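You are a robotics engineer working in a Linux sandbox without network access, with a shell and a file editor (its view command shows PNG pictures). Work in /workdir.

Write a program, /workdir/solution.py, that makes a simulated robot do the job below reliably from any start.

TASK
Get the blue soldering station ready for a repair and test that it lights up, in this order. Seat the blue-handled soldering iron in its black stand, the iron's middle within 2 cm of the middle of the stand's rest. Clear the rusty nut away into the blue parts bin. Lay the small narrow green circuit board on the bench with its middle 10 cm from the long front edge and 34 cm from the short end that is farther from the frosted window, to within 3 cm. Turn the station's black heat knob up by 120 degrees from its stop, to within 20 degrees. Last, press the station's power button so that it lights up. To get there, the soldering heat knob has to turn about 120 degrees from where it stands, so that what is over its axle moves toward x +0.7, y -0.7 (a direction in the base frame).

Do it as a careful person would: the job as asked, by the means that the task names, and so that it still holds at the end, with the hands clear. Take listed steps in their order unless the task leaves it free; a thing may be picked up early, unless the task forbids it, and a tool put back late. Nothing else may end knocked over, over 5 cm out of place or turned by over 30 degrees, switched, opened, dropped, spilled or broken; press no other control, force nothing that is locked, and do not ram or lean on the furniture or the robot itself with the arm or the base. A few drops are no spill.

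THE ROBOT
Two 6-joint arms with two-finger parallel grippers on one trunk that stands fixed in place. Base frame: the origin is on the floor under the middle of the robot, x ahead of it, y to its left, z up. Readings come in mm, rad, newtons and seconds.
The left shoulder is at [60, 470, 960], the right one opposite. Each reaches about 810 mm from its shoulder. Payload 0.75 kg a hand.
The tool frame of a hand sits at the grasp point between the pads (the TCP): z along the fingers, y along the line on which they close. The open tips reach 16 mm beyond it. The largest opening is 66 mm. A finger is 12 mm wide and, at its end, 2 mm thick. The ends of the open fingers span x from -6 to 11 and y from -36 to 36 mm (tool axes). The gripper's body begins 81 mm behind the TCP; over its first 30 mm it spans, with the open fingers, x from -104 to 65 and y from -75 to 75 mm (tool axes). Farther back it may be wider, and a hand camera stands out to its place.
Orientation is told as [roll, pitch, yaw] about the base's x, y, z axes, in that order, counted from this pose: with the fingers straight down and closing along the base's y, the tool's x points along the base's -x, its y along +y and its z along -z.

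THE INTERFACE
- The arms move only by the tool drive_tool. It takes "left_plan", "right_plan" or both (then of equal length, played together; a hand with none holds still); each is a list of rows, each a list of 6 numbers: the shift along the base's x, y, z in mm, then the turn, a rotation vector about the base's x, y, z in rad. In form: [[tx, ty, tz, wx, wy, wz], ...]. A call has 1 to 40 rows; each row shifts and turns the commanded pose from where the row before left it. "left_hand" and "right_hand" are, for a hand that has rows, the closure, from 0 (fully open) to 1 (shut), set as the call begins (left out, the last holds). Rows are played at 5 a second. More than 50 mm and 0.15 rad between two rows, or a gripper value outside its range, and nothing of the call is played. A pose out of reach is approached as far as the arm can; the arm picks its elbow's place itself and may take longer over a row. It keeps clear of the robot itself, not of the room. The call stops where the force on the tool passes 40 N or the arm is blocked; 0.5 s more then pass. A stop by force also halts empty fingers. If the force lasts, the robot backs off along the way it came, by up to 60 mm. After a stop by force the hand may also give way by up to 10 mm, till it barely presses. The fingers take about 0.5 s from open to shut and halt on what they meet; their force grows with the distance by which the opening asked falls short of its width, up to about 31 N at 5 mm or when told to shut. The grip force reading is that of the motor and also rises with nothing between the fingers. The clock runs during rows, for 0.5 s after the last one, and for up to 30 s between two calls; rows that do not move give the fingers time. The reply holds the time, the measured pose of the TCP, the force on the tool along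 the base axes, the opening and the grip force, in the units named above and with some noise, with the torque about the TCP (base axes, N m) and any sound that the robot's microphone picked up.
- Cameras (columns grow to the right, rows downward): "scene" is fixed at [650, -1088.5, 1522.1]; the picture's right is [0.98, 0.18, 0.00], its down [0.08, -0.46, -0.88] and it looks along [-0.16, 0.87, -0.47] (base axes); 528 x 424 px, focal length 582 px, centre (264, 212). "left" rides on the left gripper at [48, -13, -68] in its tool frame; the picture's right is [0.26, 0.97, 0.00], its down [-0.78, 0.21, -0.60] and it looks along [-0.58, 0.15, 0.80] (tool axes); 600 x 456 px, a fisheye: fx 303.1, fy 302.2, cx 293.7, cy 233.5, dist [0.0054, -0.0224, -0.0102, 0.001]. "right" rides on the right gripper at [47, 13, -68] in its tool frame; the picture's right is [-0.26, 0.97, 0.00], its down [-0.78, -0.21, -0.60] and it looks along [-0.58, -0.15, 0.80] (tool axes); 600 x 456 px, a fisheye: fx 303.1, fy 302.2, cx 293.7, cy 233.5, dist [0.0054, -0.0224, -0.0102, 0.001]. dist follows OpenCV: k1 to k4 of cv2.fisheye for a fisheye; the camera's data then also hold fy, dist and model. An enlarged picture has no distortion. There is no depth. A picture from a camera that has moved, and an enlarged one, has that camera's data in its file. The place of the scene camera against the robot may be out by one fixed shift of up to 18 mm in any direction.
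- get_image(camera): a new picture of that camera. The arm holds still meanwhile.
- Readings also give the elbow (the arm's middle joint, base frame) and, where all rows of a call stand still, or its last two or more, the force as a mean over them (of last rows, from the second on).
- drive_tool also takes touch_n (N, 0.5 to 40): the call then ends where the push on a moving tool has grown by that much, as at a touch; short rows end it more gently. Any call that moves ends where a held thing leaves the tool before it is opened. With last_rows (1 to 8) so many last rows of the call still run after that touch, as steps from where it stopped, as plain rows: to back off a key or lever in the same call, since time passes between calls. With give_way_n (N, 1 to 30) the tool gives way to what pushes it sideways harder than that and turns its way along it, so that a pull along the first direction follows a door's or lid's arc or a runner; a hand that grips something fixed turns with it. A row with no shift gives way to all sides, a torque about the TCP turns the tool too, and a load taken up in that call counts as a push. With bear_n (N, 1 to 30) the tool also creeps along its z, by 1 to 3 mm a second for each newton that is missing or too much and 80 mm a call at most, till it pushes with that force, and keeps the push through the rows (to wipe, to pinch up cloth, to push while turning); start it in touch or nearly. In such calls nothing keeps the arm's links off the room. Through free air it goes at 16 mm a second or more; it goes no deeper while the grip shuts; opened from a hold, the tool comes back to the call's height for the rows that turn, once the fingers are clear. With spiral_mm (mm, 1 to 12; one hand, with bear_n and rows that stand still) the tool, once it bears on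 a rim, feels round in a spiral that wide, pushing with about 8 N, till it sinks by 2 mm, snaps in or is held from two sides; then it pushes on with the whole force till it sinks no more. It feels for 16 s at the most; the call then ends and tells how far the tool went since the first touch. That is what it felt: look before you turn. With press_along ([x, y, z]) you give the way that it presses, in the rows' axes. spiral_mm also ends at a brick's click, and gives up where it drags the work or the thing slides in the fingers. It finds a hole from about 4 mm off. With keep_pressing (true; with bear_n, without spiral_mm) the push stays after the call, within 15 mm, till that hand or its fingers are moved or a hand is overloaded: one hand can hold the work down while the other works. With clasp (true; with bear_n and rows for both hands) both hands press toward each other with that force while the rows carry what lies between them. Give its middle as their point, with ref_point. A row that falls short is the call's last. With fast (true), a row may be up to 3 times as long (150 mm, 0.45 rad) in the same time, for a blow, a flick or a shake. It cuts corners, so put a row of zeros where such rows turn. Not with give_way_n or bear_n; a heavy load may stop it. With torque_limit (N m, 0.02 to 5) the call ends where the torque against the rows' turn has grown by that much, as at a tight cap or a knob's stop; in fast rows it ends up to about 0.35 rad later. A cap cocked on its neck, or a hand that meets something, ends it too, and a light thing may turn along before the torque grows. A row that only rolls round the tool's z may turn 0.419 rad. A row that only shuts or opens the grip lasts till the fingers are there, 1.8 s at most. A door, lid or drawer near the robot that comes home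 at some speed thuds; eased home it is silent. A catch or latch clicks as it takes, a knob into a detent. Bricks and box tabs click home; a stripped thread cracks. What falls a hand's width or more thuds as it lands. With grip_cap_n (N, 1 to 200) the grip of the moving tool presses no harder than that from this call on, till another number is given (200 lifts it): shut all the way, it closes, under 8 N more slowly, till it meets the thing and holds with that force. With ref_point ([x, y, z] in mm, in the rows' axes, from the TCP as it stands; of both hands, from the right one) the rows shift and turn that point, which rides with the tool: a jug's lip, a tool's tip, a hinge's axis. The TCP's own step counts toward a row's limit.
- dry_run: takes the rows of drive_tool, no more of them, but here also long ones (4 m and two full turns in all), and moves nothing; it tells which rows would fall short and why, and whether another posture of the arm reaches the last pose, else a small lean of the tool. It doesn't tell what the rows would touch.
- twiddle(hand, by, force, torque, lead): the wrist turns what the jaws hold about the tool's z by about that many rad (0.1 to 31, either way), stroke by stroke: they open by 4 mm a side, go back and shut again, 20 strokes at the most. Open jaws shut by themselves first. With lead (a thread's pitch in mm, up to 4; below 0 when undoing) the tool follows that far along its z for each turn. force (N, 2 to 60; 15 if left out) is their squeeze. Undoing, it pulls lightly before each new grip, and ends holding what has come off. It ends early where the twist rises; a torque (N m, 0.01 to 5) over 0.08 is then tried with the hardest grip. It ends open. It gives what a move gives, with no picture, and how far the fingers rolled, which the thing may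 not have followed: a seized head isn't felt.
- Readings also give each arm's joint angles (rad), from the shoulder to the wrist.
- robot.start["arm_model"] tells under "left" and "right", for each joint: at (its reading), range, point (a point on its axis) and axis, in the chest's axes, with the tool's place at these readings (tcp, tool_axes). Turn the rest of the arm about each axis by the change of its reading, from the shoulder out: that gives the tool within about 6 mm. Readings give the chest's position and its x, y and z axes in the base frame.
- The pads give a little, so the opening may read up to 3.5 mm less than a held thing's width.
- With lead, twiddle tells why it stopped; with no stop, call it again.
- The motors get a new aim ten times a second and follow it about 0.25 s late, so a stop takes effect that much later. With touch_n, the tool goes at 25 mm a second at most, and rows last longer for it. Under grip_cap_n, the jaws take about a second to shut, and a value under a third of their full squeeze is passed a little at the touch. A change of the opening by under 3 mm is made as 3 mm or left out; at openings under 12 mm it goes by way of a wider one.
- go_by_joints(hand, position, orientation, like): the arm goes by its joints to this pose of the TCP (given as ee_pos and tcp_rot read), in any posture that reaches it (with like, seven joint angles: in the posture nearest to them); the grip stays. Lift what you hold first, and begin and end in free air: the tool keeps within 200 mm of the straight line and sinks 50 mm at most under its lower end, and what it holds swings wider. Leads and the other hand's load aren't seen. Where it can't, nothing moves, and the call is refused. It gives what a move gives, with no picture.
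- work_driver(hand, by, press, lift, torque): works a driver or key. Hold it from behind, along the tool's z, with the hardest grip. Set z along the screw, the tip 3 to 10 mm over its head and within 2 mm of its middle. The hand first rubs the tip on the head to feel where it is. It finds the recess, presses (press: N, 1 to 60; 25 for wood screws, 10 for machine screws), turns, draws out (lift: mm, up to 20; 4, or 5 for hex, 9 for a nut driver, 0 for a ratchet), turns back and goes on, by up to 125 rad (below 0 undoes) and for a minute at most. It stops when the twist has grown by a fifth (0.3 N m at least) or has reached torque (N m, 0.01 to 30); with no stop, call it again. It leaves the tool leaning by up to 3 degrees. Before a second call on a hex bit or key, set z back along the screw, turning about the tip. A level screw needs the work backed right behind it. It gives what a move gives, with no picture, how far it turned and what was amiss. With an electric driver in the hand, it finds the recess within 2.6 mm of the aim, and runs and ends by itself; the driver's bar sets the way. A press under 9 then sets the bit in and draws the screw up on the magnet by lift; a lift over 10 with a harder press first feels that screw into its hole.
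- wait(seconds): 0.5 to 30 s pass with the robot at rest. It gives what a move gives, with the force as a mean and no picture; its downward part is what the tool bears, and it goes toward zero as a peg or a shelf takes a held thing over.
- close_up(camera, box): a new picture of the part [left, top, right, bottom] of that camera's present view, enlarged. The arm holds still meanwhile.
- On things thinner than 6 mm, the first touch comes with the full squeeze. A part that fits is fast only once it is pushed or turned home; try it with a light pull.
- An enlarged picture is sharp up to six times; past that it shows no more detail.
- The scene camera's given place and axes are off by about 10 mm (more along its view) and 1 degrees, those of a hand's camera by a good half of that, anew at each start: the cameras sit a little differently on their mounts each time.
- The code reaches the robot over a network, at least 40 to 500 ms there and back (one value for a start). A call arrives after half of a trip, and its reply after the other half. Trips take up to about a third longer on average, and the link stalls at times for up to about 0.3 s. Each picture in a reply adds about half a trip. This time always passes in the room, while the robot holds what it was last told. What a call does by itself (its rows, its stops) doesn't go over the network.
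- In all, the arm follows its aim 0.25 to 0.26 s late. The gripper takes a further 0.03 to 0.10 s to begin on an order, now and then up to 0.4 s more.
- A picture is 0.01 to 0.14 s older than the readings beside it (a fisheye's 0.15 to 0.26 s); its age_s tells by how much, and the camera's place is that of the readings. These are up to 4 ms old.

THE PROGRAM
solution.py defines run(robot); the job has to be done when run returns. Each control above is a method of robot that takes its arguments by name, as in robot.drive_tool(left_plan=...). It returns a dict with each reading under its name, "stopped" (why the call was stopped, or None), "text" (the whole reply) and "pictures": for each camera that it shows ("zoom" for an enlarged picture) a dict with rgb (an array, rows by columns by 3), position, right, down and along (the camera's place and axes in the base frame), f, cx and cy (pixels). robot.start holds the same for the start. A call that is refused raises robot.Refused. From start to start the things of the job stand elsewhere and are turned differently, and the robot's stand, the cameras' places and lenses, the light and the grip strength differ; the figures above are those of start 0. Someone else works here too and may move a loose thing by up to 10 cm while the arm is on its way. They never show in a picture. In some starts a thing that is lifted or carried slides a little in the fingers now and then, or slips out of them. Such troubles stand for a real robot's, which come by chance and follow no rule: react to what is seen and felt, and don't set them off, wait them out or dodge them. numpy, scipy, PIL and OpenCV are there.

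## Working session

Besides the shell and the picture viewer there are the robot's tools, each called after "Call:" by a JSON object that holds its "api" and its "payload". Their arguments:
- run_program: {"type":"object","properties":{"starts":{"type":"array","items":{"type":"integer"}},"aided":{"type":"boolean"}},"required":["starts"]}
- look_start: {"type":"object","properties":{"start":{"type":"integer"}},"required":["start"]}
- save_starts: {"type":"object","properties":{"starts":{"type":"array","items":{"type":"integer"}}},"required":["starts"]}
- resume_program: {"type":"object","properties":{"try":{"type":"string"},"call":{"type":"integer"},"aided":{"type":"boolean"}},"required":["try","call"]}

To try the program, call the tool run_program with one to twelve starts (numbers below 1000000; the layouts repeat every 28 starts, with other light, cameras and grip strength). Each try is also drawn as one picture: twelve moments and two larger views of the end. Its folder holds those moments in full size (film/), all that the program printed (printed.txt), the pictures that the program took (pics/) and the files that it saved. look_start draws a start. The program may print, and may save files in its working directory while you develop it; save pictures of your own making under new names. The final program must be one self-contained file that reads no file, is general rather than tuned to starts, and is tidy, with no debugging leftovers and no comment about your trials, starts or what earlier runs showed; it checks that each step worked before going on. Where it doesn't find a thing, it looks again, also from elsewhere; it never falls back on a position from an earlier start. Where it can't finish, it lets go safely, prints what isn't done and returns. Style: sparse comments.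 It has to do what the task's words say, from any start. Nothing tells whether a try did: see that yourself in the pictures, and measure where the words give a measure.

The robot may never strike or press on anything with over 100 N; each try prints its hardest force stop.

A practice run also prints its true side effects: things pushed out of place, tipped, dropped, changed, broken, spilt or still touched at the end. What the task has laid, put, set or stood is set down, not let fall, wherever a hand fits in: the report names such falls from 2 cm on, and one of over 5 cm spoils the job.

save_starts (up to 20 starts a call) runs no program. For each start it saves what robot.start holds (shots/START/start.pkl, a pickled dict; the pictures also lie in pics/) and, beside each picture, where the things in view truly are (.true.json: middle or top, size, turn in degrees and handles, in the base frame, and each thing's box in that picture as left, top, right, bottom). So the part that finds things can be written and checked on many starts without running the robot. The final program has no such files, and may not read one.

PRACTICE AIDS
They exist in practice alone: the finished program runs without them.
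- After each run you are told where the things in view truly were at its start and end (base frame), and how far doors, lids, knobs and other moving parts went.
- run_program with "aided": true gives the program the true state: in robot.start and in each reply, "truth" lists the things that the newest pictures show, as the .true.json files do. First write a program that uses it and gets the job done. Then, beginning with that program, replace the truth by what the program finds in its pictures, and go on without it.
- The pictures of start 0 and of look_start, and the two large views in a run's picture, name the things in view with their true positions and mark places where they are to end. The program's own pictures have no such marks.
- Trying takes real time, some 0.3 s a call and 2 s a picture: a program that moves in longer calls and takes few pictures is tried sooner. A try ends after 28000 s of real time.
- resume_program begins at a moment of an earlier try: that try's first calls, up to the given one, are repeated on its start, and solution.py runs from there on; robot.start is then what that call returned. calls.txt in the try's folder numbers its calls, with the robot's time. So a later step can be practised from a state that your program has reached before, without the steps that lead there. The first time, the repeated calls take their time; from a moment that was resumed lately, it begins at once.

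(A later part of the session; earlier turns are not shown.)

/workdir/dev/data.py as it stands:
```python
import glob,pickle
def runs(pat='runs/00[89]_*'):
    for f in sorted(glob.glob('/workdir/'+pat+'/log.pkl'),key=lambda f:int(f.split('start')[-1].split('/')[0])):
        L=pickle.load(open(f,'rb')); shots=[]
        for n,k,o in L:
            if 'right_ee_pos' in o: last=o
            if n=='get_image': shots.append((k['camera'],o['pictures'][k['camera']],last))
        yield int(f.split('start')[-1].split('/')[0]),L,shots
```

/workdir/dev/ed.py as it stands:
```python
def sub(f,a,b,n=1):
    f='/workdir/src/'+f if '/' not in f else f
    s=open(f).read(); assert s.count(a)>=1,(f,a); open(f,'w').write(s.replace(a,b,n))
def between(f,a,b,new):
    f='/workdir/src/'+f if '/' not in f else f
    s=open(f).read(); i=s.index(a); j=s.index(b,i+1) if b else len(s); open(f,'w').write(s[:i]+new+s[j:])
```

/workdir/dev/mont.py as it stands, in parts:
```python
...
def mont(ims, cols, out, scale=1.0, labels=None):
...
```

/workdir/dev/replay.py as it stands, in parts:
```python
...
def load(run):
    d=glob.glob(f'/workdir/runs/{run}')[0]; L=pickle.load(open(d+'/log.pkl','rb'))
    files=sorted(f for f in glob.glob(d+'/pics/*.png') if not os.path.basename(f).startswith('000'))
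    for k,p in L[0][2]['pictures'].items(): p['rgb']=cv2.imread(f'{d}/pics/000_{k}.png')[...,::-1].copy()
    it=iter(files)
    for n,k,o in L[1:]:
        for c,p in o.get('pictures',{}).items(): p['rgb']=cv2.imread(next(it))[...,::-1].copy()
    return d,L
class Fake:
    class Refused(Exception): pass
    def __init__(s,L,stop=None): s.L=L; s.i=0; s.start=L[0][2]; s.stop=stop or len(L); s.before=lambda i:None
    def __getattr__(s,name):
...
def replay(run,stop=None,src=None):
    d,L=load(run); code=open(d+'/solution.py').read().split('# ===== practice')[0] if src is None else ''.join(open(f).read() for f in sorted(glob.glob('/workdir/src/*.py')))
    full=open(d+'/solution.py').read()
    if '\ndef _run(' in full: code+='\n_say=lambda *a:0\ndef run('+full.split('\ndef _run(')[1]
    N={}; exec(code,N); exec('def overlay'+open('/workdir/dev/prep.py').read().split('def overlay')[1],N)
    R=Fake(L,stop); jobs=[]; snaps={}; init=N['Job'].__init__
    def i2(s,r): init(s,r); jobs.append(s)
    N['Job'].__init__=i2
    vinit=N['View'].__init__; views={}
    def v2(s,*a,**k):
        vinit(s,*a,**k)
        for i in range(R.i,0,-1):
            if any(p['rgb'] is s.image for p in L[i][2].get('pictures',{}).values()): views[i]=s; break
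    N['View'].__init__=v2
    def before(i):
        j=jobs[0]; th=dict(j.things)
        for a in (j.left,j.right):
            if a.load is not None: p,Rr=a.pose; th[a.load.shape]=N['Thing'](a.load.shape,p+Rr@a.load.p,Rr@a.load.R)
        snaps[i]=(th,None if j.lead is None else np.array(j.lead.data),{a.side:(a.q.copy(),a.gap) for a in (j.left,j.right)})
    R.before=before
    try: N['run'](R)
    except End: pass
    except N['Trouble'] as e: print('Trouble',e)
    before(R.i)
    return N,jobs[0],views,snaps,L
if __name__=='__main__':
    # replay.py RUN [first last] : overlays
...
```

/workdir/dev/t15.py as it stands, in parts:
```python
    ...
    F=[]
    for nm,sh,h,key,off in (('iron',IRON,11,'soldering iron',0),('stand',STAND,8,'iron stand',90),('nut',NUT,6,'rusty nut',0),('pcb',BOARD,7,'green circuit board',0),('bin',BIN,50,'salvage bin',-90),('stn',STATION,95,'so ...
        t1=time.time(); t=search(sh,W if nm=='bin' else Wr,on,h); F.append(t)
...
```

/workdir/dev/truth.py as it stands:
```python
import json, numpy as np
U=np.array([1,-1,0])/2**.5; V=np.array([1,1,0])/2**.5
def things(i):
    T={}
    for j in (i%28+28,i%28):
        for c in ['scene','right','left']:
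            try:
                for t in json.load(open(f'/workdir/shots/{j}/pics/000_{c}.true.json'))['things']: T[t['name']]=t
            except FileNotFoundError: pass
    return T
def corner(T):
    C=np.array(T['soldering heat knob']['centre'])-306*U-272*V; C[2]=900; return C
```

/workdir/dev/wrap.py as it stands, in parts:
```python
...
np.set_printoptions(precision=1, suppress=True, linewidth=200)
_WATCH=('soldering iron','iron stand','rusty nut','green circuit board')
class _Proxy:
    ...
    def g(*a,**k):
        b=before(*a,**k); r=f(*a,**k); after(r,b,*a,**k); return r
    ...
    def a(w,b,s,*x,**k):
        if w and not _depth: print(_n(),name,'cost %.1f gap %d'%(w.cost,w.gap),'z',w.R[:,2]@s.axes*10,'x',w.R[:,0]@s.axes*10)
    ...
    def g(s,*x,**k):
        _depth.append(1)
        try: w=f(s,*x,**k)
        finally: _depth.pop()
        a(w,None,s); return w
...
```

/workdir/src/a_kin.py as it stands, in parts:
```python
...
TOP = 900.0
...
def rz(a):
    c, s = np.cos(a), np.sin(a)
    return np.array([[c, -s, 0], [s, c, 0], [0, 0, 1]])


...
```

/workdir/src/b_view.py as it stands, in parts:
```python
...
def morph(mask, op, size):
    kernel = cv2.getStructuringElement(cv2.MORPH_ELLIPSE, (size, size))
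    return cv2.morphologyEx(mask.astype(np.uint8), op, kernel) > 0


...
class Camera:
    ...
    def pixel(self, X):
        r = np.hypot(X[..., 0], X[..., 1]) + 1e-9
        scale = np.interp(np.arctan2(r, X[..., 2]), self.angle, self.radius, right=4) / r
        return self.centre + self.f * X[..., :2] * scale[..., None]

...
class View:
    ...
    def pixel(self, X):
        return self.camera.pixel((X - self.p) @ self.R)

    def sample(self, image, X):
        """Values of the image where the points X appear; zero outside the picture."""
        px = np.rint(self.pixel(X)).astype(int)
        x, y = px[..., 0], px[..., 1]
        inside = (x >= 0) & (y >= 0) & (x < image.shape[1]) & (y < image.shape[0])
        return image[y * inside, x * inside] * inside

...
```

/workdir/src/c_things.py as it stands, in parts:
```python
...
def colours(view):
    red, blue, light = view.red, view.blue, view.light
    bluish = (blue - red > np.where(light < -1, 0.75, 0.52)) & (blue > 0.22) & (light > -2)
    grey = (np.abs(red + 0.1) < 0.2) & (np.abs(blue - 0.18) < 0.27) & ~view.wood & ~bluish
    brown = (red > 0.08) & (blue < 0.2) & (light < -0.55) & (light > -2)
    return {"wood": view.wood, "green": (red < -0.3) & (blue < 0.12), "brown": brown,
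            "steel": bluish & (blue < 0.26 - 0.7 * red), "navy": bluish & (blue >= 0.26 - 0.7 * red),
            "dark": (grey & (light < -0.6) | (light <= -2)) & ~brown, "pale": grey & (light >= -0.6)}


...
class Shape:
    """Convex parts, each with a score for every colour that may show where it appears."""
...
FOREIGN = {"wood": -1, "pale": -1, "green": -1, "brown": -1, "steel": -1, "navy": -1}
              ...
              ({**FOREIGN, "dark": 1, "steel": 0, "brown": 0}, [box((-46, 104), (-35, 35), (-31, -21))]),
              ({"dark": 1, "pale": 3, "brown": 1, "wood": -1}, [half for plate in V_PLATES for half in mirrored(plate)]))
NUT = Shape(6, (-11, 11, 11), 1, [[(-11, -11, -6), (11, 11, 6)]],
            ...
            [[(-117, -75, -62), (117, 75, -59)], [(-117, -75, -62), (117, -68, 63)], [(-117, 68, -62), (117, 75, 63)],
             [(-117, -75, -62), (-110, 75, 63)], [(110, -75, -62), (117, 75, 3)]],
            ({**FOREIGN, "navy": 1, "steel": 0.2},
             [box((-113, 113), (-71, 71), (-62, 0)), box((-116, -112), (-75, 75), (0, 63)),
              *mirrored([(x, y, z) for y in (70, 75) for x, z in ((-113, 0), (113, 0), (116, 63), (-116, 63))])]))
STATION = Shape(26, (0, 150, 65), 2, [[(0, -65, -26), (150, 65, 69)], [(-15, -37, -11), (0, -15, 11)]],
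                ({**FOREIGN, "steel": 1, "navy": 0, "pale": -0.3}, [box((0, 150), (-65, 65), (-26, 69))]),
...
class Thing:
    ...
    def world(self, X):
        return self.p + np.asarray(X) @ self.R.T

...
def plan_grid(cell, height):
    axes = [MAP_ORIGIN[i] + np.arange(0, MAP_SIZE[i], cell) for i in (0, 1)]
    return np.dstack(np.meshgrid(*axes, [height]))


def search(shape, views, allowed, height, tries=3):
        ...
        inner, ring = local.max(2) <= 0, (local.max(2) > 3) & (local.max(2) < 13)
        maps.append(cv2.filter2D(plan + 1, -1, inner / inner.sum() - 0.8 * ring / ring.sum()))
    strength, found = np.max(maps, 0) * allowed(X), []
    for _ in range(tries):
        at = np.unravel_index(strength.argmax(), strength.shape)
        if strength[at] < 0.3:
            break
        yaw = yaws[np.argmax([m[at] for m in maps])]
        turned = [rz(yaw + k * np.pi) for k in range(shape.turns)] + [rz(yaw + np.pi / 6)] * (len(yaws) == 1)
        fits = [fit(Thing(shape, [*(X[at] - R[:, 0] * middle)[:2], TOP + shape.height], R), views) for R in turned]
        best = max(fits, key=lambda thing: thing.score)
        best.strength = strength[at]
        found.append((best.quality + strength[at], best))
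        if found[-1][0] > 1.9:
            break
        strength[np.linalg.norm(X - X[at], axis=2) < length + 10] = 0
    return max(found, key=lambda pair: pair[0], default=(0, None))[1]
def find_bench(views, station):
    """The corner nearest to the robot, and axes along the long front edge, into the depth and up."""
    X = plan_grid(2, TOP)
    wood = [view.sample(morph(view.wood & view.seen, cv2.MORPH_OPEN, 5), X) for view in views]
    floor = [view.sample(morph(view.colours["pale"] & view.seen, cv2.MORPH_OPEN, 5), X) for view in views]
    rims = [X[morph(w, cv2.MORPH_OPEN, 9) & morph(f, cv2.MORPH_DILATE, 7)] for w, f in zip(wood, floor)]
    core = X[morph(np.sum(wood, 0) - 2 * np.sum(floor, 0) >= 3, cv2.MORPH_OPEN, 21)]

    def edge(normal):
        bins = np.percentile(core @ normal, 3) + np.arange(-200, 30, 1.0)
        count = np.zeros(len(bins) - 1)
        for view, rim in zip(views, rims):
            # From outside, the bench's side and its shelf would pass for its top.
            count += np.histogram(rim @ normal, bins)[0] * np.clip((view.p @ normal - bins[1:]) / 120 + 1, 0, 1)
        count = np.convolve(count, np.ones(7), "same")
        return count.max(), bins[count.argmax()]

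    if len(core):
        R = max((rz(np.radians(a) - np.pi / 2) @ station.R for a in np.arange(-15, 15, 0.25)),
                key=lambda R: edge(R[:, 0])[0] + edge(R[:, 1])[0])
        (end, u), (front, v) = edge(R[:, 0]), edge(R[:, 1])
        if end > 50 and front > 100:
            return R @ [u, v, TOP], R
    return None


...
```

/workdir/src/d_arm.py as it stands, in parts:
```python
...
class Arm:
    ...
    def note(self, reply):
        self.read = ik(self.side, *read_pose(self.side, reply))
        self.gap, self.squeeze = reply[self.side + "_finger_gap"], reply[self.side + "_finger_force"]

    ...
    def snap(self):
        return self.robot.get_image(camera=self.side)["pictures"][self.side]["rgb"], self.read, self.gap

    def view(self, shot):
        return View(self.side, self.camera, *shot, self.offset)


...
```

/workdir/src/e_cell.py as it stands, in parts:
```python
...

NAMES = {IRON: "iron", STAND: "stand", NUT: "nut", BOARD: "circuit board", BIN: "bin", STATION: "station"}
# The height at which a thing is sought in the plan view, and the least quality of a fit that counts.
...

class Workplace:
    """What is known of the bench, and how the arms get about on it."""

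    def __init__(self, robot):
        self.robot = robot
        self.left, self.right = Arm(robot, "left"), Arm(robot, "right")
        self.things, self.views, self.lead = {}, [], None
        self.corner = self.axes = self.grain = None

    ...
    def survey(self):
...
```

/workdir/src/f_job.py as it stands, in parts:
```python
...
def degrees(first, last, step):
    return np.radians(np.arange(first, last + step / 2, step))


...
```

View /workdir/dev/a.png

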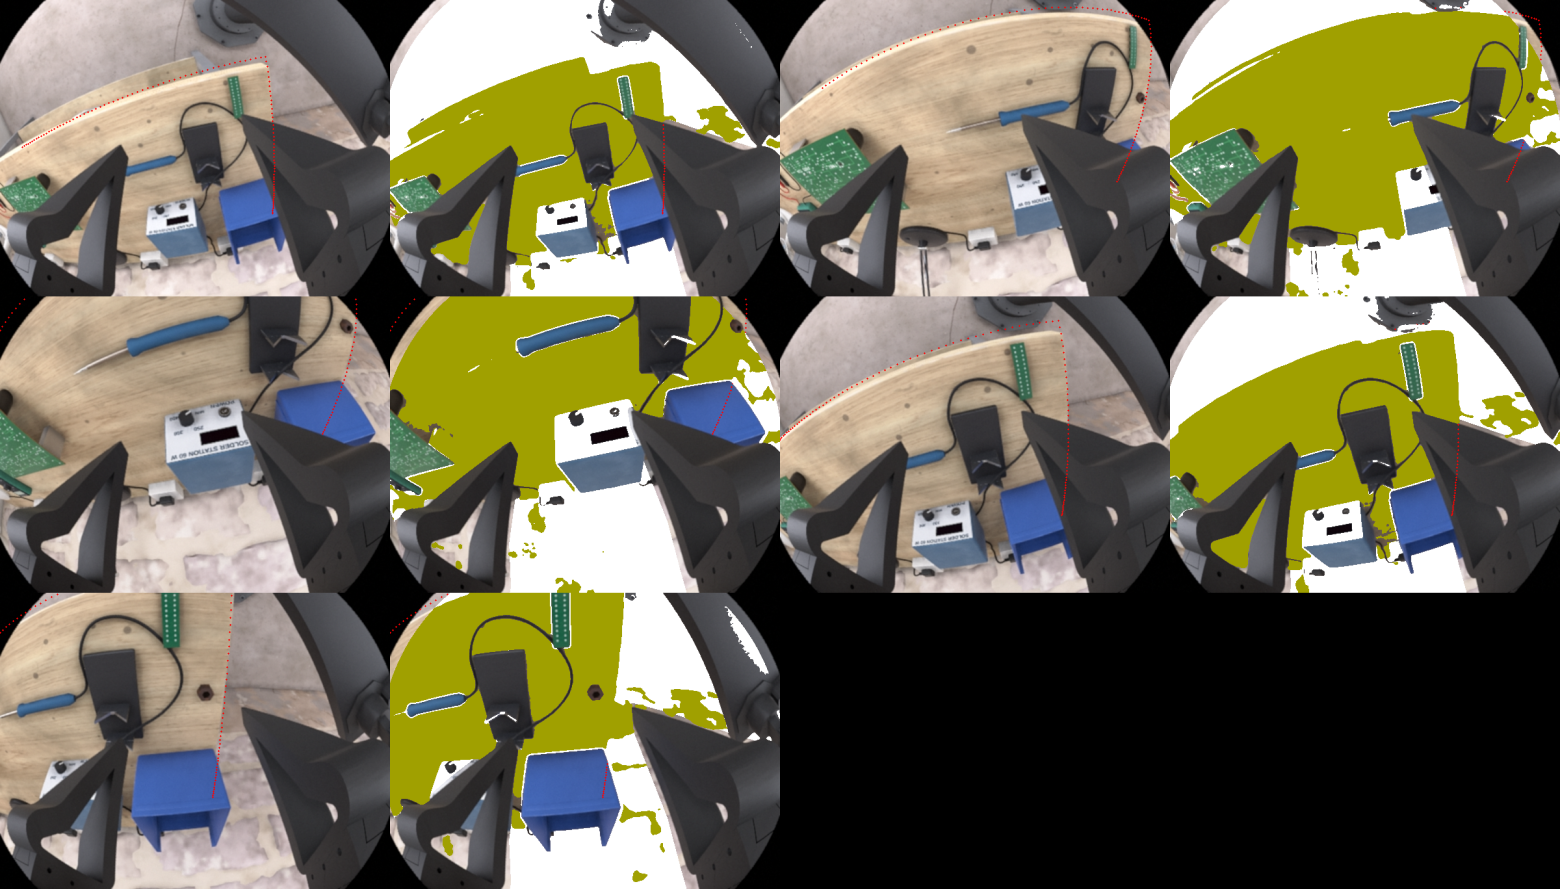

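```bash
cd /workdir; python3 - <<'E'
exec(open('dev/ed.py').read())
f='c_things.py'
sub(f,"STATION = Shape(26, (0, 150, 65), 2,","STATION = Shape(26, (0, 150, 65), 4,")
sub(f,"turned = [rz(yaw + k * np.pi) for k","turned = [rz(yaw + 2 * np.pi * k / shape.turns) for k")
between(f,"    X = plan_grid(2, TOP)\n    wood =","    if len(core):",'''    X = plan_grid(2, TOP)
    wood = np.sum([view.sample(morph(view.wood & view.seen, cv2.MORPH_OPEN, 5), X) for view in views], 0)
    floor = np.sum([view.sample(morph(view.colours["pale"] & view.seen, cv2.MORPH_OPEN, 5), X) for view in views], 0)
    # The bench's side and its shelf are of wood too, but where they show, some other view sees the floor.
    rim = X[morph((wood > 0) & (floor == 0), cv2.MORPH_OPEN, 9) & morph(floor > 0, cv2.MORPH_DILATE, 7)]
    core = X[morph(wood - 2 * floor >= 3, cv2.MORPH_OPEN, 21)]

    def edge(normal):
        count, bins = np.histogram(rim @ normal, np.percentile(core @ normal, 3) + np.arange(-200, 30, 1.0))
        count = np.convolve(count, np.ones(7), "same")
        return count.max(), bins[count.argmax()] - 1

''')
sub(f,"if end > 50 and front > 100:","if end > 40 and front > 100:")
E
cat > dev/survey_eval.py <<'E'
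# survey_eval.py RUN... : redo the survey of these runs with the present sources, compare with the truth
import sys; sys.path.insert(0,'/workdir/dev')
from replay import *
from truth import *
np.set_printoptions(precision=0,suppress=True)
KEY={'iron':('soldering iron',0),'stand':('iron stand',90),'nut':('rusty nut',0),'circuit board':('green circuit board',0),'bin':('salvage bin',-90),'station':('soldering heat knob',45)}
def report(N,T,c,B,things):
    s=f'corner {((c-corner(T))@B)[:2]} {np.degrees(np.arctan2(B[1,0],B[0,0]))+45:.1f} goal {((c+B@[340,100,0]-corner(T)-340*U-100*V)@B)[:2]}'
    for sh,nm in N['NAMES'].items():
        t=things.get(sh); key,off=KEY[nm]
        if t is None: s+=f' |{nm} NONE'; continue
        p=t.world([-8,-26,0]) if nm=='station' else t.p
        y=np.degrees(np.arctan2(t.R[1,0],t.R[0,0]))-off-T[key].get('yaw',0); per={'nut':60,'circuit board':180}.get(nm,360)
        if nm=='nut': y-=30
        s+=f" |{nm[:5]} {((p-T[key].get('centre',T[key].get('top')))@B)[:2].round().astype(int)} {(y+per/2)%per-per/2:.0f} q{t.quality:.2f}"
    return s
if __name__=='__main__':
  for r in sys.argv[1:]:
    r=os.path.basename(r); d,L=load(r); T=things(int(r.split('start')[1])); N={}
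    exec(''.join(open(f).read() for f in sorted(glob.glob('/workdir/src/*.py'))),N)
    pics=[]; last=None
    for n,k,o in L[1:]:
        if n=='get_image':
            if k['camera']=='right' and len(pics)<5: pics.append((o,last))
        elif 'refused' not in o: last=o
    class R:
        start=L[0][2]; i=-1
        def get_image(s,**k): s.i+=1; job.right.note(pics[s.i][1]); return pics[s.i][0]
    A=N['Arm']; A.jump=A.follow=lambda *a,**k:None; N['Workplace'].trace=lambda s:None
    job=N['Job'](R())
    try: job.survey(); print(r,report(N,T,job.corner,job.axes,job.things))
    except Exception as e: print(r,'FAIL',repr(e))
E
python3 dev/survey_eval.py runs/008* runs/013* runs/012_start0 > /tmp/a.txt & python3 dev/survey_eval.py runs/009*; wait; cat /tmp/a.txt
```

```text
009_start10 corner [ 8. -0.] 0.0 goal [ 8. -0.] |iron [6 6] 2 q0.85 |stand [5 5] -0 q0.92 |nut [5 4] -13 q0.59 |circu [5 4] 0 q0.86 |bin [ 9 71] 4 q0.82 |stati [5 2] -1 q0.80
009_start13 corner [6. 2.] -0.0 goal [6. 2.] |iron [6 5] 1 q0.81 |stand [6 7] -0 q0.91 |nut [6 6] 0 q0.70 |circu [6 6] 0 q0.90 |bin [ 6 10] 0 q0.95 |stati [7 9] 1 q0.80
009_start15 corner [ -2. -10.] 0.7 goal [-3. -6.] |iron [-5 -2] 2 q0.75 |stand [-4 -3] 1 q0.91 |nut [-4 -5] 7 q0.65 |circu [-5 -4] 1 q0.85 |bin [-7 -1] 1 q0.96 |stati [-7 -1] 1 q0.76
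009_start16 corner [-2. -5.] -0.0 goal [-2. -5.] |iron [-6 -3] 0 q0.77 |stand [-3 -2] 1 q0.93 |nut [-4 -4] -2 q0.70 |circu [-4 -4] 0 q0.88 |bin [-3 -1] 0 q0.91 |stati [-4 -2] 0 q0.81
009_start17 corner [ 6. -2.] 0.2 goal [ 5. -1.] |iron [4 4] 0 q0.80 |stand [3 4] -0 q0.92 |nut [3 3] 3 q0.67 |circu [3 3] 1 q0.88 |bin [4 6] 0 q0.96 |stati [6 5] 1 q0.78
009_start19 corner [ 3. -1.] -0.2 goal [ 4. -3.] |iron [0 1] 0 q0.81 |stand [1 2] 2 q0.90 |nut [1 3] -2 q0.65 |circu [1 2] 0 q0.92 |bin [2 6] -0 q0.95 |stati [1 1] 0 q0.82
009_start22 corner [5. 0.] 0.0 goal [5. 1.] |iron [5 5] 1 q0.81 |stand [4 5] -0 q0.93 |nut [4 4] 1 q0.63 |circu [4 4] 0 q0.92 |bin [3 7] 0 q0.93 |stati [5 5] -1 q0.83
009_start24 corner [ 4. -3.] 0.2 goal [ 4. -1.] |iron [2 3] 1 q0.78 |stand [3 2] 0 q0.95 |nut [1 1] 2 q0.74 |circu [3 1] 0 q0.92 |bin [3 5] 0 q0.92 |stati [2 4] 1 q0.78
009_start26 corner [-1. -4.] -0.0 goal [-1. -4.] |iron [-3  0] 1 q0.79 |stand [-1 59] 179 q0.82 |nut [-1 -1] -6 q0.59 |circu [-1 -1] 0 q0.87 |bin NONE |stati [-2 -1] 1 q0.76
009_start4 corner [ 5. -3.] 0.2 goal [ 4. -2.] |iron [3 1] 1 q0.78 |stand [4 0] 1 q0.87 |nut [2 0] 2 q0.78 |circu [ 3 -1] 0 q0.88 |bin [1 2] 1 q0.97 |stati [4 4] 3 q0.76
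009_start6 corner [ 1. -4.] -0.0 goal [ 1. -4.] |iron [-1  0] 2 q0.73 |stand [0 0] 1 q0.91 |nut [1 0] 8 q0.56 |circu [0 0] 0 q0.89 |bin [0 3] 1 q0.95 |stati [1 1] 0 q0.76
009_start7 corner [-4. -9.] 0.2 goal [-4. -7.] |iron [-8 -5] 0 q0.79 |stand [-5 -5] 0 q0.93 |nut [-6 -6] 1 q0.69 |circu [-6 -7] 0 q0.89 |bin [-6 -3] 1 q0.92 |stati [-7 -5] 2 q0.79
008_start2 corner [ -3. -11.] 0.5 goal [-4. -8.] |iron [-6 -3] 2 q0.77 |stand [-6 -6] -1 q0.93 |nut [-6 -4] -0 q0.65 |circu [-6 -5] 0 q0.93 |bin [-15  43] 5 q0.78 |stati [-6 -2] 0 q0.82
008_start8 corner [  1. -18.] -0.0 goal [  1. -19.] |iron [-1  1] -0 q0.78 |stand [1 2] -0 q0.94 |nut [-1  1] 4 q0.62 |circu [0 0] 0 q0.91 |bin [0 4] -0 q0.95 |stati [0 2] 0 q0.81
013_start11 corner [ 4. -5.] 0.2 goal [ 3. -4.] |iron [1 3] 1 q0.72 |stand [2 7] 1 q0.93 |nut [2 5] -9 q0.59 |circu [1 5] 0 q0.90 |bin [3 8] 1 q0.95 |stati [2 4] 0 q0.78
013_start26 corner [-1. -7.] -0.1 goal [-0. -7.] |iron [-2  0] 1 q0.79 |stand [-2  0] -2 q0.90 |nut [0 0] -5 q0.54 |circu [ 0 -1] 0 q0.87 |bin [-1  1] 1 q0.78 |stati [0 1] 2 q0.75
013_start4 corner [ 5. -4.] 0.4 goal [ 4. -2.] |iron [1 2] 1 q0.76 |stand [4 1] 0 q0.88 |nut [2 1] 2 q0.77 |circu [3 0] 1 q0.88 |bin [1 5] 2 q0.96 |stati [2 4] 2 q0.76
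013_start7 FAIL IndexError('list index out of range')
012_start0 corner [-1. -3.] -0.3 goal [-0. -4.] |iron [-5 -3] 0 q0.75 |stand [-3 -3] 0 q0.88 |nut [-2 -3] 3 q0.61 |circu [-1 -1] -1 q0.86 |bin [1 0] -0 q0.93 |stati [-2 -2] 0 q0.79
```

```bash
cd /workdir; cat > dev/sv.py <<'E'
import sys; sys.path.insert(0,'/workdir/dev')
from survey_eval import *
def survey(r):
    d,L=load(r); T=things(int(r.split('start')[1])); N={}
    exec(''.join(open(f).read() for f in sorted(glob.glob('/workdir/src/*.py'))),N); exec('def overlay'+open('/workdir/dev/prep.py').read().split('def overlay')[1],N)
    pics=[]; last=None
    for n,k,o in L[1:]:
        if n=='get_image':
            if k['camera']=='right' and len(pics)<5: pics.append((o,last))
        elif 'refused' not in o: last=o
    class R:
        start=L[0][2]; i=-1
        def get_image(s,**k): s.i+=1; job.right.note(pics[s.i][1]); return pics[s.i][0]
    A=N['Arm']; A.jump=A.follow=lambda *a,**k:None; N['Workplace'].trace=lambda s:None
    job=N['Job'](R()); job.survey(); return N,job,T
def true_thing(N,T,nm):
    key,off=KEY[nm]; sh=[s for s,n in N['NAMES'].items() if n==nm][0]
    return N['Thing'](sh,T[key].get('centre',T[key].get('top')),N['rz'](np.radians(T[key]['yaw']+off)))
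E
cat > /tmp/t.py <<'E'
import sys; sys.path.insert(0,'/workdir/dev')
from sv import *
np.set_printoptions(precision=1,suppress=True)
ims=[]
for r,nm in (('009_start26','stand'),('009_start26','bin'),('009_start10','bin'),('008_start2','bin')):
    N,job,T=survey(r); g=true_thing(N,T,nm); t=N['fit'](g,job.views); o=job.things.get(g.shape)
    print(r,nm,'from truth',t.p-g.p,t.score,t.quality,t.seen,'found',o and (o.score,o.quality,o.seen))
    ims+=[N['overlay'](job.views[k],[t,o]) for k in (0,3,4)]
mont.mont(ims,3,'dev/a.png',.7)
E
python3 /tmp/t.py
```

```text
009_start26 stand from truth [-1.4  0.   0. ] 23549.896761731157 0.9083439211425129 1.0 found (np.float64(23712.082818233277), np.float64(0.8173373626239623), np.float32(1.0))
009_start26 bin from truth [-0.9  2.1  0. ] 48256.256316789935 0.7669176083765054 1.0 found None
009_start10 bin from truth [ 7.8 -0.1  0. ] 34596.66120983804 0.7654274028467132 0.9891039 found (np.float64(32913.031496996), np.float64(0.816961451694059), np.float32(0.9413969))
008_start2 bin from truth [-6.5  4.   0. ] 60993.80445398086 0.8019093900652691 1.0 found (np.float64(46353.027001352966), np.float64(0.7774945258316107), np.float32(1.0))
```

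View /workdir/dev/a.png

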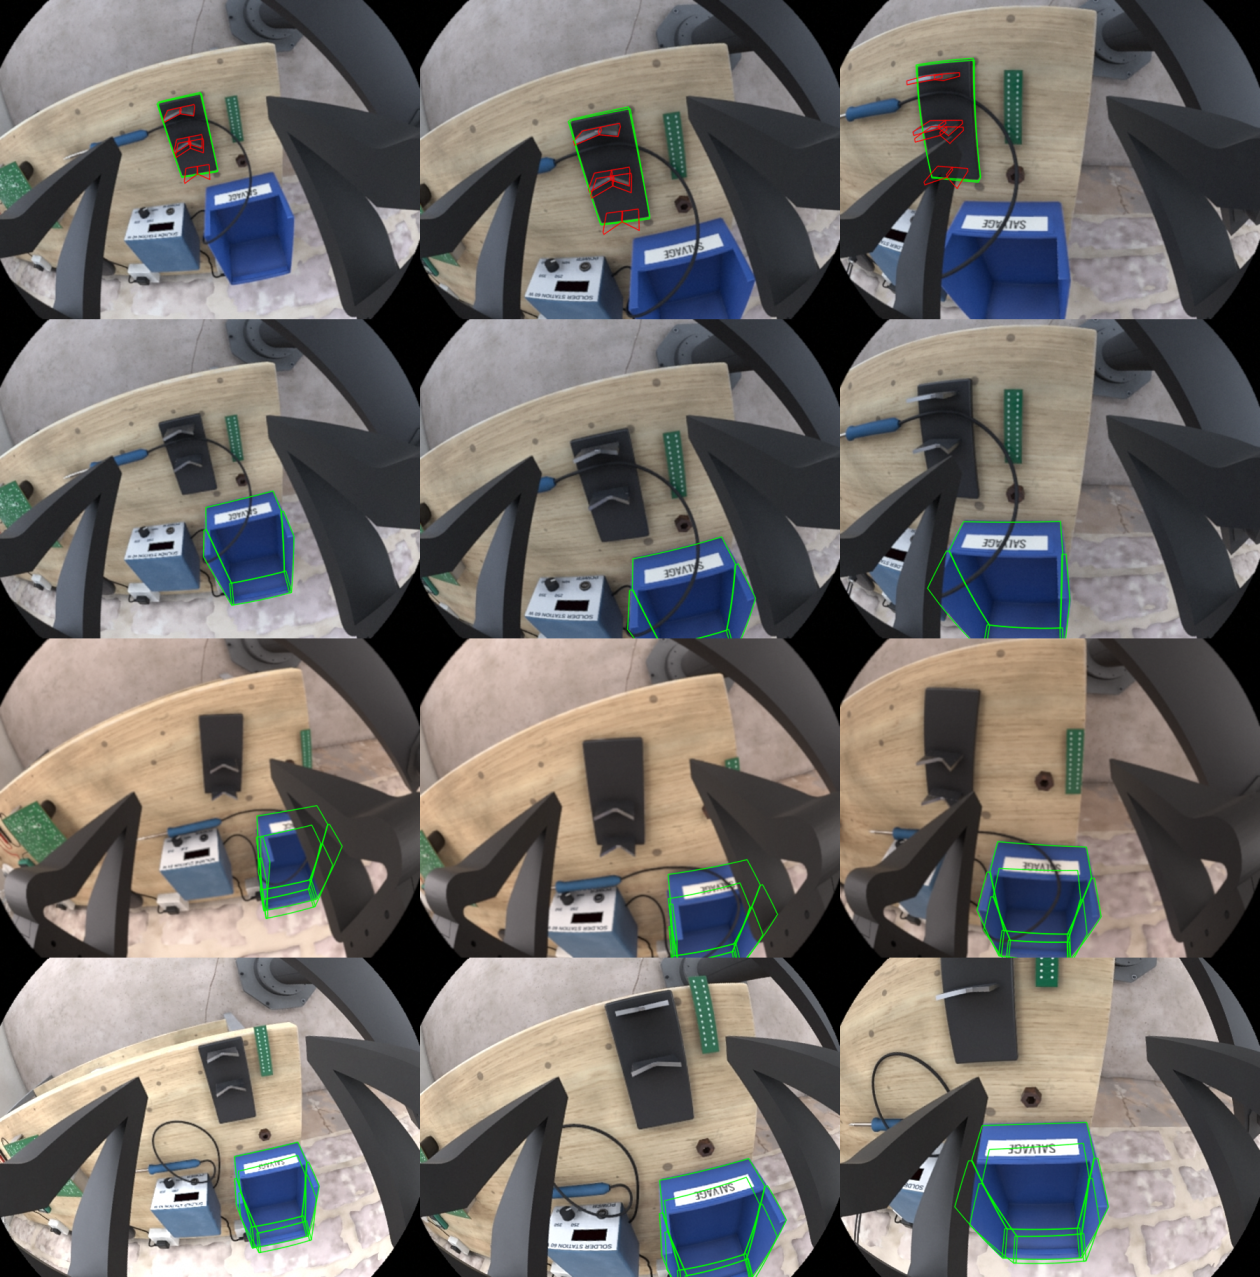

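```bash
cd /workdir; python3 - <<'E'
exec(open('dev/ed.py').read())
f='c_things.py'
sub(f,'''    return {"wood": view.wood,''','''    ground = cv2.morphologyEx(light, cv2.MORPH_OPEN, np.ones((9, 9)))
    return {"glint": grey & (light > ground + 0.4) & (ground < -0.8), "wood": view.wood,''')
sub(f,'''({"dark": 1, "pale": 3, "brown": 1, "wood": -1},''','''({"dark": 1, "glint": 4, "brown": 1, "wood": -1},''')
sub(f,'''({**FOREIGN, "navy": 1, "steel": 0.2},''','''({**FOREIGN, "navy": 1, "steel": 0.2, "pale": -0.15, "dark": 0.2},''')
E
cat > /tmp/t.py <<'E'
import sys; sys.path.insert(0,'/workdir/dev')
from sv import *
np.set_printoptions(precision=0,suppress=True)
for r in sys.argv[1:]:
    r=os.path.basename(r)
    try: N,job,T=survey(r)
    except Exception as e: print(r,repr(e)); continue
    g=true_thing(N,T,'stand'); t=N['fit'](g,job.views); f=N['fit'](N['Thing'](g.shape,t.world([58,0,0]),t.R@N['rz'](np.pi)),job.views)
    g=true_thing(N,T,'bin'); b=N['fit'](g,job.views); bf=N['fit'](N['Thing'](g.shape,b.p,b.R@N['rz'](np.pi)),job.views)
    s=report(N,T,job.corner,job.axes,job.things).split('|')
    print(r,s[0],s[2],s[5],'flip ratio stand %.2f bin %.2f'%(f.score/t.score,bf.score/b.score))
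E
python3 /tmp/t.py runs/008* runs/013* runs/012_start0 runs/009_start{4,6,7} > /tmp/a.txt & python3 /tmp/t.py runs/009_start[12]?; wait; cat /tmp/a.txt
```

```text
009_start10 corner [ 8. -0.] 0.0 goal [ 8. -0.]  stand [5 6] -0 q0.94  bin [7 4] -0 q0.84  flip ratio stand 0.86 bin 0.87
009_start13 corner [6. 2.] -0.0 goal [6. 2.]  stand [6 7] -0 q0.91  bin [7 8] 180 q0.83  flip ratio stand 0.98 bin 1.03
009_start15 corner [ -2. -10.] 0.7 goal [-3. -6.]  stand [-5 -4] 2 q0.95  bin [-6 -2] 0 q0.96  flip ratio stand 0.90 bin 0.99
009_start16 corner [-2. -5.] -0.0 goal [-2. -5.]  stand [-4 -2] 2 q0.95  bin [-1 -4] 180 q0.83  flip ratio stand 0.86 bin 0.99
009_start17 corner [ 6. -2.] 0.2 goal [ 5. -1.]  stand [3 4] -0 q0.93  bin [4 6] -0 q0.97  flip ratio stand 0.81 bin 1.01
009_start19 corner [ 3. -1.] -0.2 goal [ 4. -3.]  stand [1 2] 2 q0.91  bin [3 5] -1 q0.96  flip ratio stand 0.95 bin 1.01
009_start22 corner [5. 0.] 0.0 goal [5. 1.]  stand [4 5] -2 q0.95  bin [3 7] -0 q0.95  flip ratio stand 0.85 bin 0.98
009_start24 corner [ 4. -3.] 0.2 goal [ 4. -1.]  stand [2 2] 0 q1.02  bin [3 4] -0 q0.94  flip ratio stand 0.88 bin 1.01
009_start26 corner [-1. -4.] -0.0 goal [-1. -4.]  stand [-1 59] 179 q0.85  bin [-1  0] 0 q0.86  flip ratio stand 1.02 bin 0.92
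008_start2 corner [ -3. -11.] 0.5 goal [-4. -8.]  stand [-6 -6] 0 q0.97  bin [-6 -2] 0 q0.88  flip ratio stand 0.93 bin 0.85
008_start8 corner [  1. -18.] -0.0 goal [  1. -19.]  stand [1 1] -1 q0.92  bin [0 3] -1 q0.96  flip ratio stand 0.87 bin 1.01
013_start11 corner [ 4. -5.] 0.2 goal [ 3. -4.]  stand [2 5] 1 q0.96  bin [2 6] 1 q0.97  flip ratio stand 0.84 bin 1.01
013_start26 corner [-1. -7.] -0.1 goal [-0. -7.]  stand [-1  1] -1 q0.95  bin [1 1] -0 q0.86  flip ratio stand 0.99 bin 0.85
013_start4 corner [ 5. -4.] 0.4 goal [ 4. -2.]  stand [4 1] 0 q0.90  bin [2 2] 2 q0.96  flip ratio stand 0.94 bin 1.00
013_start7 IndexError('list index out of range')
012_start0 corner [-1. -3.] -0.3 goal [-0. -4.]  stand [-2 -2] 1 q0.90  bin [1 0] -1 q0.95  flip ratio stand 0.95 bin 0.99
009_start4 corner [ 5. -3.] 0.2 goal [ 4. -2.]  stand [3 0] -1 q0.90  bin [4 1] 180 q0.86  flip ratio stand 0.93 bin 1.00
009_start6 corner [ 1. -4.] -0.0 goal [ 1. -4.]  stand [-1  0] -0 q0.96  bin [1 2] 0 q0.96  flip ratio stand 0.90 bin 1.00
009_start7 corner [-4. -9.] 0.2 goal [-4. -7.]  stand [-5 -5] -0 q0.98  bin [-5 -4] 0 q0.93  flip ratio stand 0.85 bin 0.98
```

```bash
cd /workdir; python3 - <<'E'
exec(open('dev/ed.py').read())
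f='c_things.py'
sub(f,'''({"dark": 1, "glint": 4, "brown": 1, "wood": -1},''','''({**FOREIGN, "dark": 1, "glint": 8, "wood": -2.5, "steel": 0, "brown": 0},''')
sub(f,"[(110, -75, -62), (117, 75, 3)]]","[(110, -75, -62), (117, 75, 63)]]")
E
cat > /tmp/t.py <<'E'
import sys; sys.path.insert(0,'/workdir/dev')
from sv import *
np.set_printoptions(precision=0,suppress=True)
ims=[]
for r in sys.argv[1:]:
    r=os.path.basename(r)
    try: N,job,T=survey(r)
    except Exception as e: print(r,repr(e)); continue
    g=true_thing(N,T,'stand'); t=N['fit'](g,job.views); f=N['fit'](N['Thing'](g.shape,t.world([58,0,0]),t.R@N['rz'](np.pi)),job.views)
    s=report(N,T,job.corner,job.axes,job.things).split('|')
    print(r,s[2],'flip ratio stand %.2f'%(f.score/t.score))
    if r in('009_start26','009_start13','009_start19'):
        for v in job.views[::2]+[job.views[3]]:
            im=N['overlay'](v,[t]); im[v.colours['glint']&v.seen]=(0,255,255); x,y=v.pixel(t.world([29,0,0])).astype(int); ims.append(np.pad(im,((100,100),(100,100),(0,0)))[y:y+200,x:x+200])
if ims: mont.mont(ims,4,'dev/a.png',1.6)
E
python3 /tmp/t.py runs/008* runs/013* runs/012_start0 runs/009_start{4,6,7} > /tmp/a.txt & python3 /tmp/t.py runs/009_start[12]?; wait; cat /tmp/a.txt
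```

```text
009_start10 stand [6 5] -0 q0.98  flip ratio stand 0.86
009_start13 stand [6 7] -0 q0.98  flip ratio stand 0.91
009_start15 stand [-5 -4] 2 q1.05  flip ratio stand 0.87
009_start16 stand [-4 -2] 1 q1.01  flip ratio stand 0.84
009_start17 stand [4 4] -0 q0.96  flip ratio stand 0.81
009_start19 stand [3 0] 4 q0.99  flip ratio stand 0.86
009_start22 stand [4 5] 0 q1.02  flip ratio stand 0.84
009_start24 stand [2 2] 0 q1.17  flip ratio stand 0.83
009_start26 stand [-2 -1] -2 q1.02  flip ratio stand 0.96
008_start2 stand [-6 -6] 0 q1.08  flip ratio stand 0.88
008_start8 stand [1 1] -1 q0.96  flip ratio stand 0.89
013_start11 stand [2 5] 1 q0.99  flip ratio stand 0.84
013_start26 stand [-2  0] -1 q1.03  flip ratio stand 0.93
013_start4 stand [4 1] 0 q0.97  flip ratio stand 0.87
013_start7 IndexError('list index out of range')
012_start0 stand [-2 -3] 2 q1.01  flip ratio stand 0.89
009_start4 stand [3 0] -1 q0.97  flip ratio stand 0.86
009_start6 stand [-1  0] -0 q1.07  flip ratio stand 0.84
009_start7 stand [-5 -5] -0 q1.09  flip ratio stand 0.81
```

View /workdir/dev/a.png

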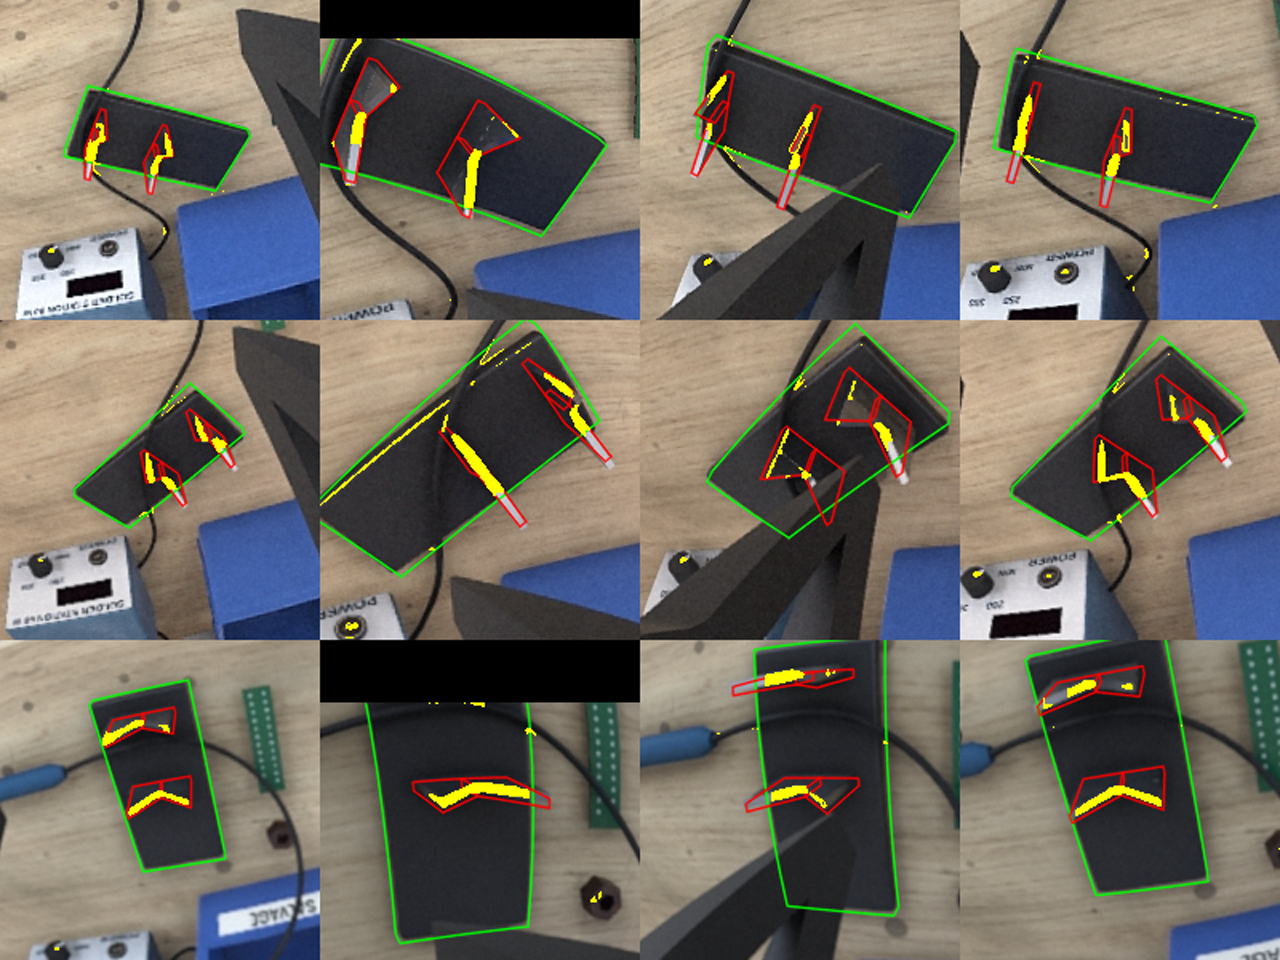

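```bash
cd /workdir; python3 dev/replay.py 012_start0 36 52
```

```text
Traceback (most recent call last):
  File "/workdir/dev/replay.py", line 51, in <module>
    N,job,views,snaps,L=replay(sys.argv[1],stop=None if a[-1]>900 else max(a)+2)
                        ~~~~~~^^^^^^^^^^^^^^^^^^^^^^^^^^^^^^^^^^^^^^^^^^^^^^^^^^
  File "/workdir/dev/replay.py", line 43, in replay
    try: N['run'](R)
         ~~~~~~~~^^^
  File "<string>", line 1359, in run
  File "<string>", line 1187, in bin_nut
  File "<string>", line 1054, in carry
  File "<string>", line 955, in travel
  File "<string>", line 644, in follow
  File "<string>", line 627, in drive
  File "/workdir/dev/replay.py", line 19, in call
    if s.i>=s.stop or s.L[s.i][0]!=name: raise End(s.i)
                      ~~~^^^^^
IndexError: list index out of range
```

View /workdir/dev/a.png

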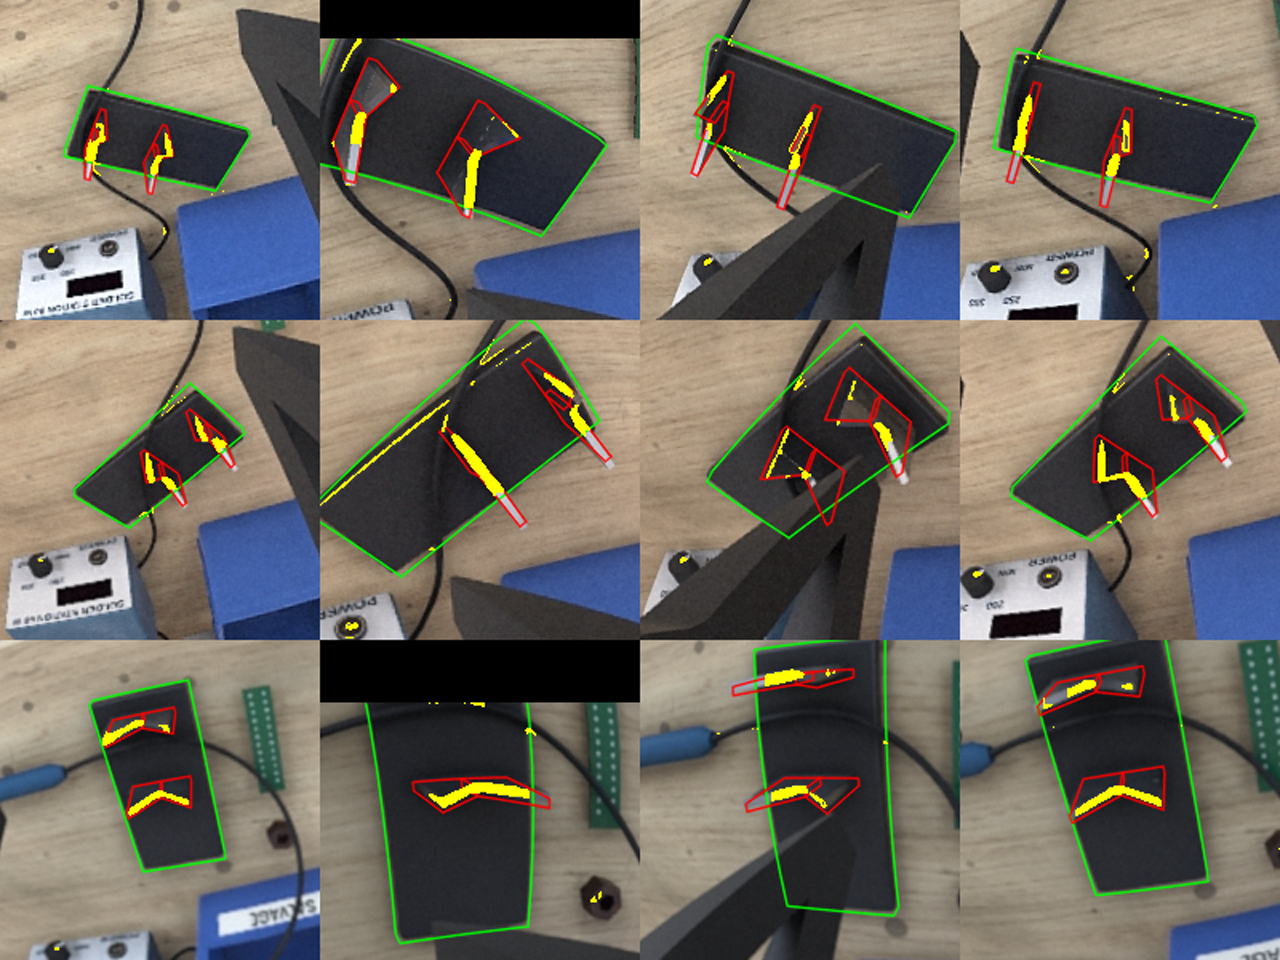

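```bash
cd /workdir; sed -i 's/s.stop=stop or len(L);/s.stop=min(stop or len(L),len(L));/' dev/replay.py; python3 dev/replay.py 012_start0 36 52
```

```text
(no output)
```

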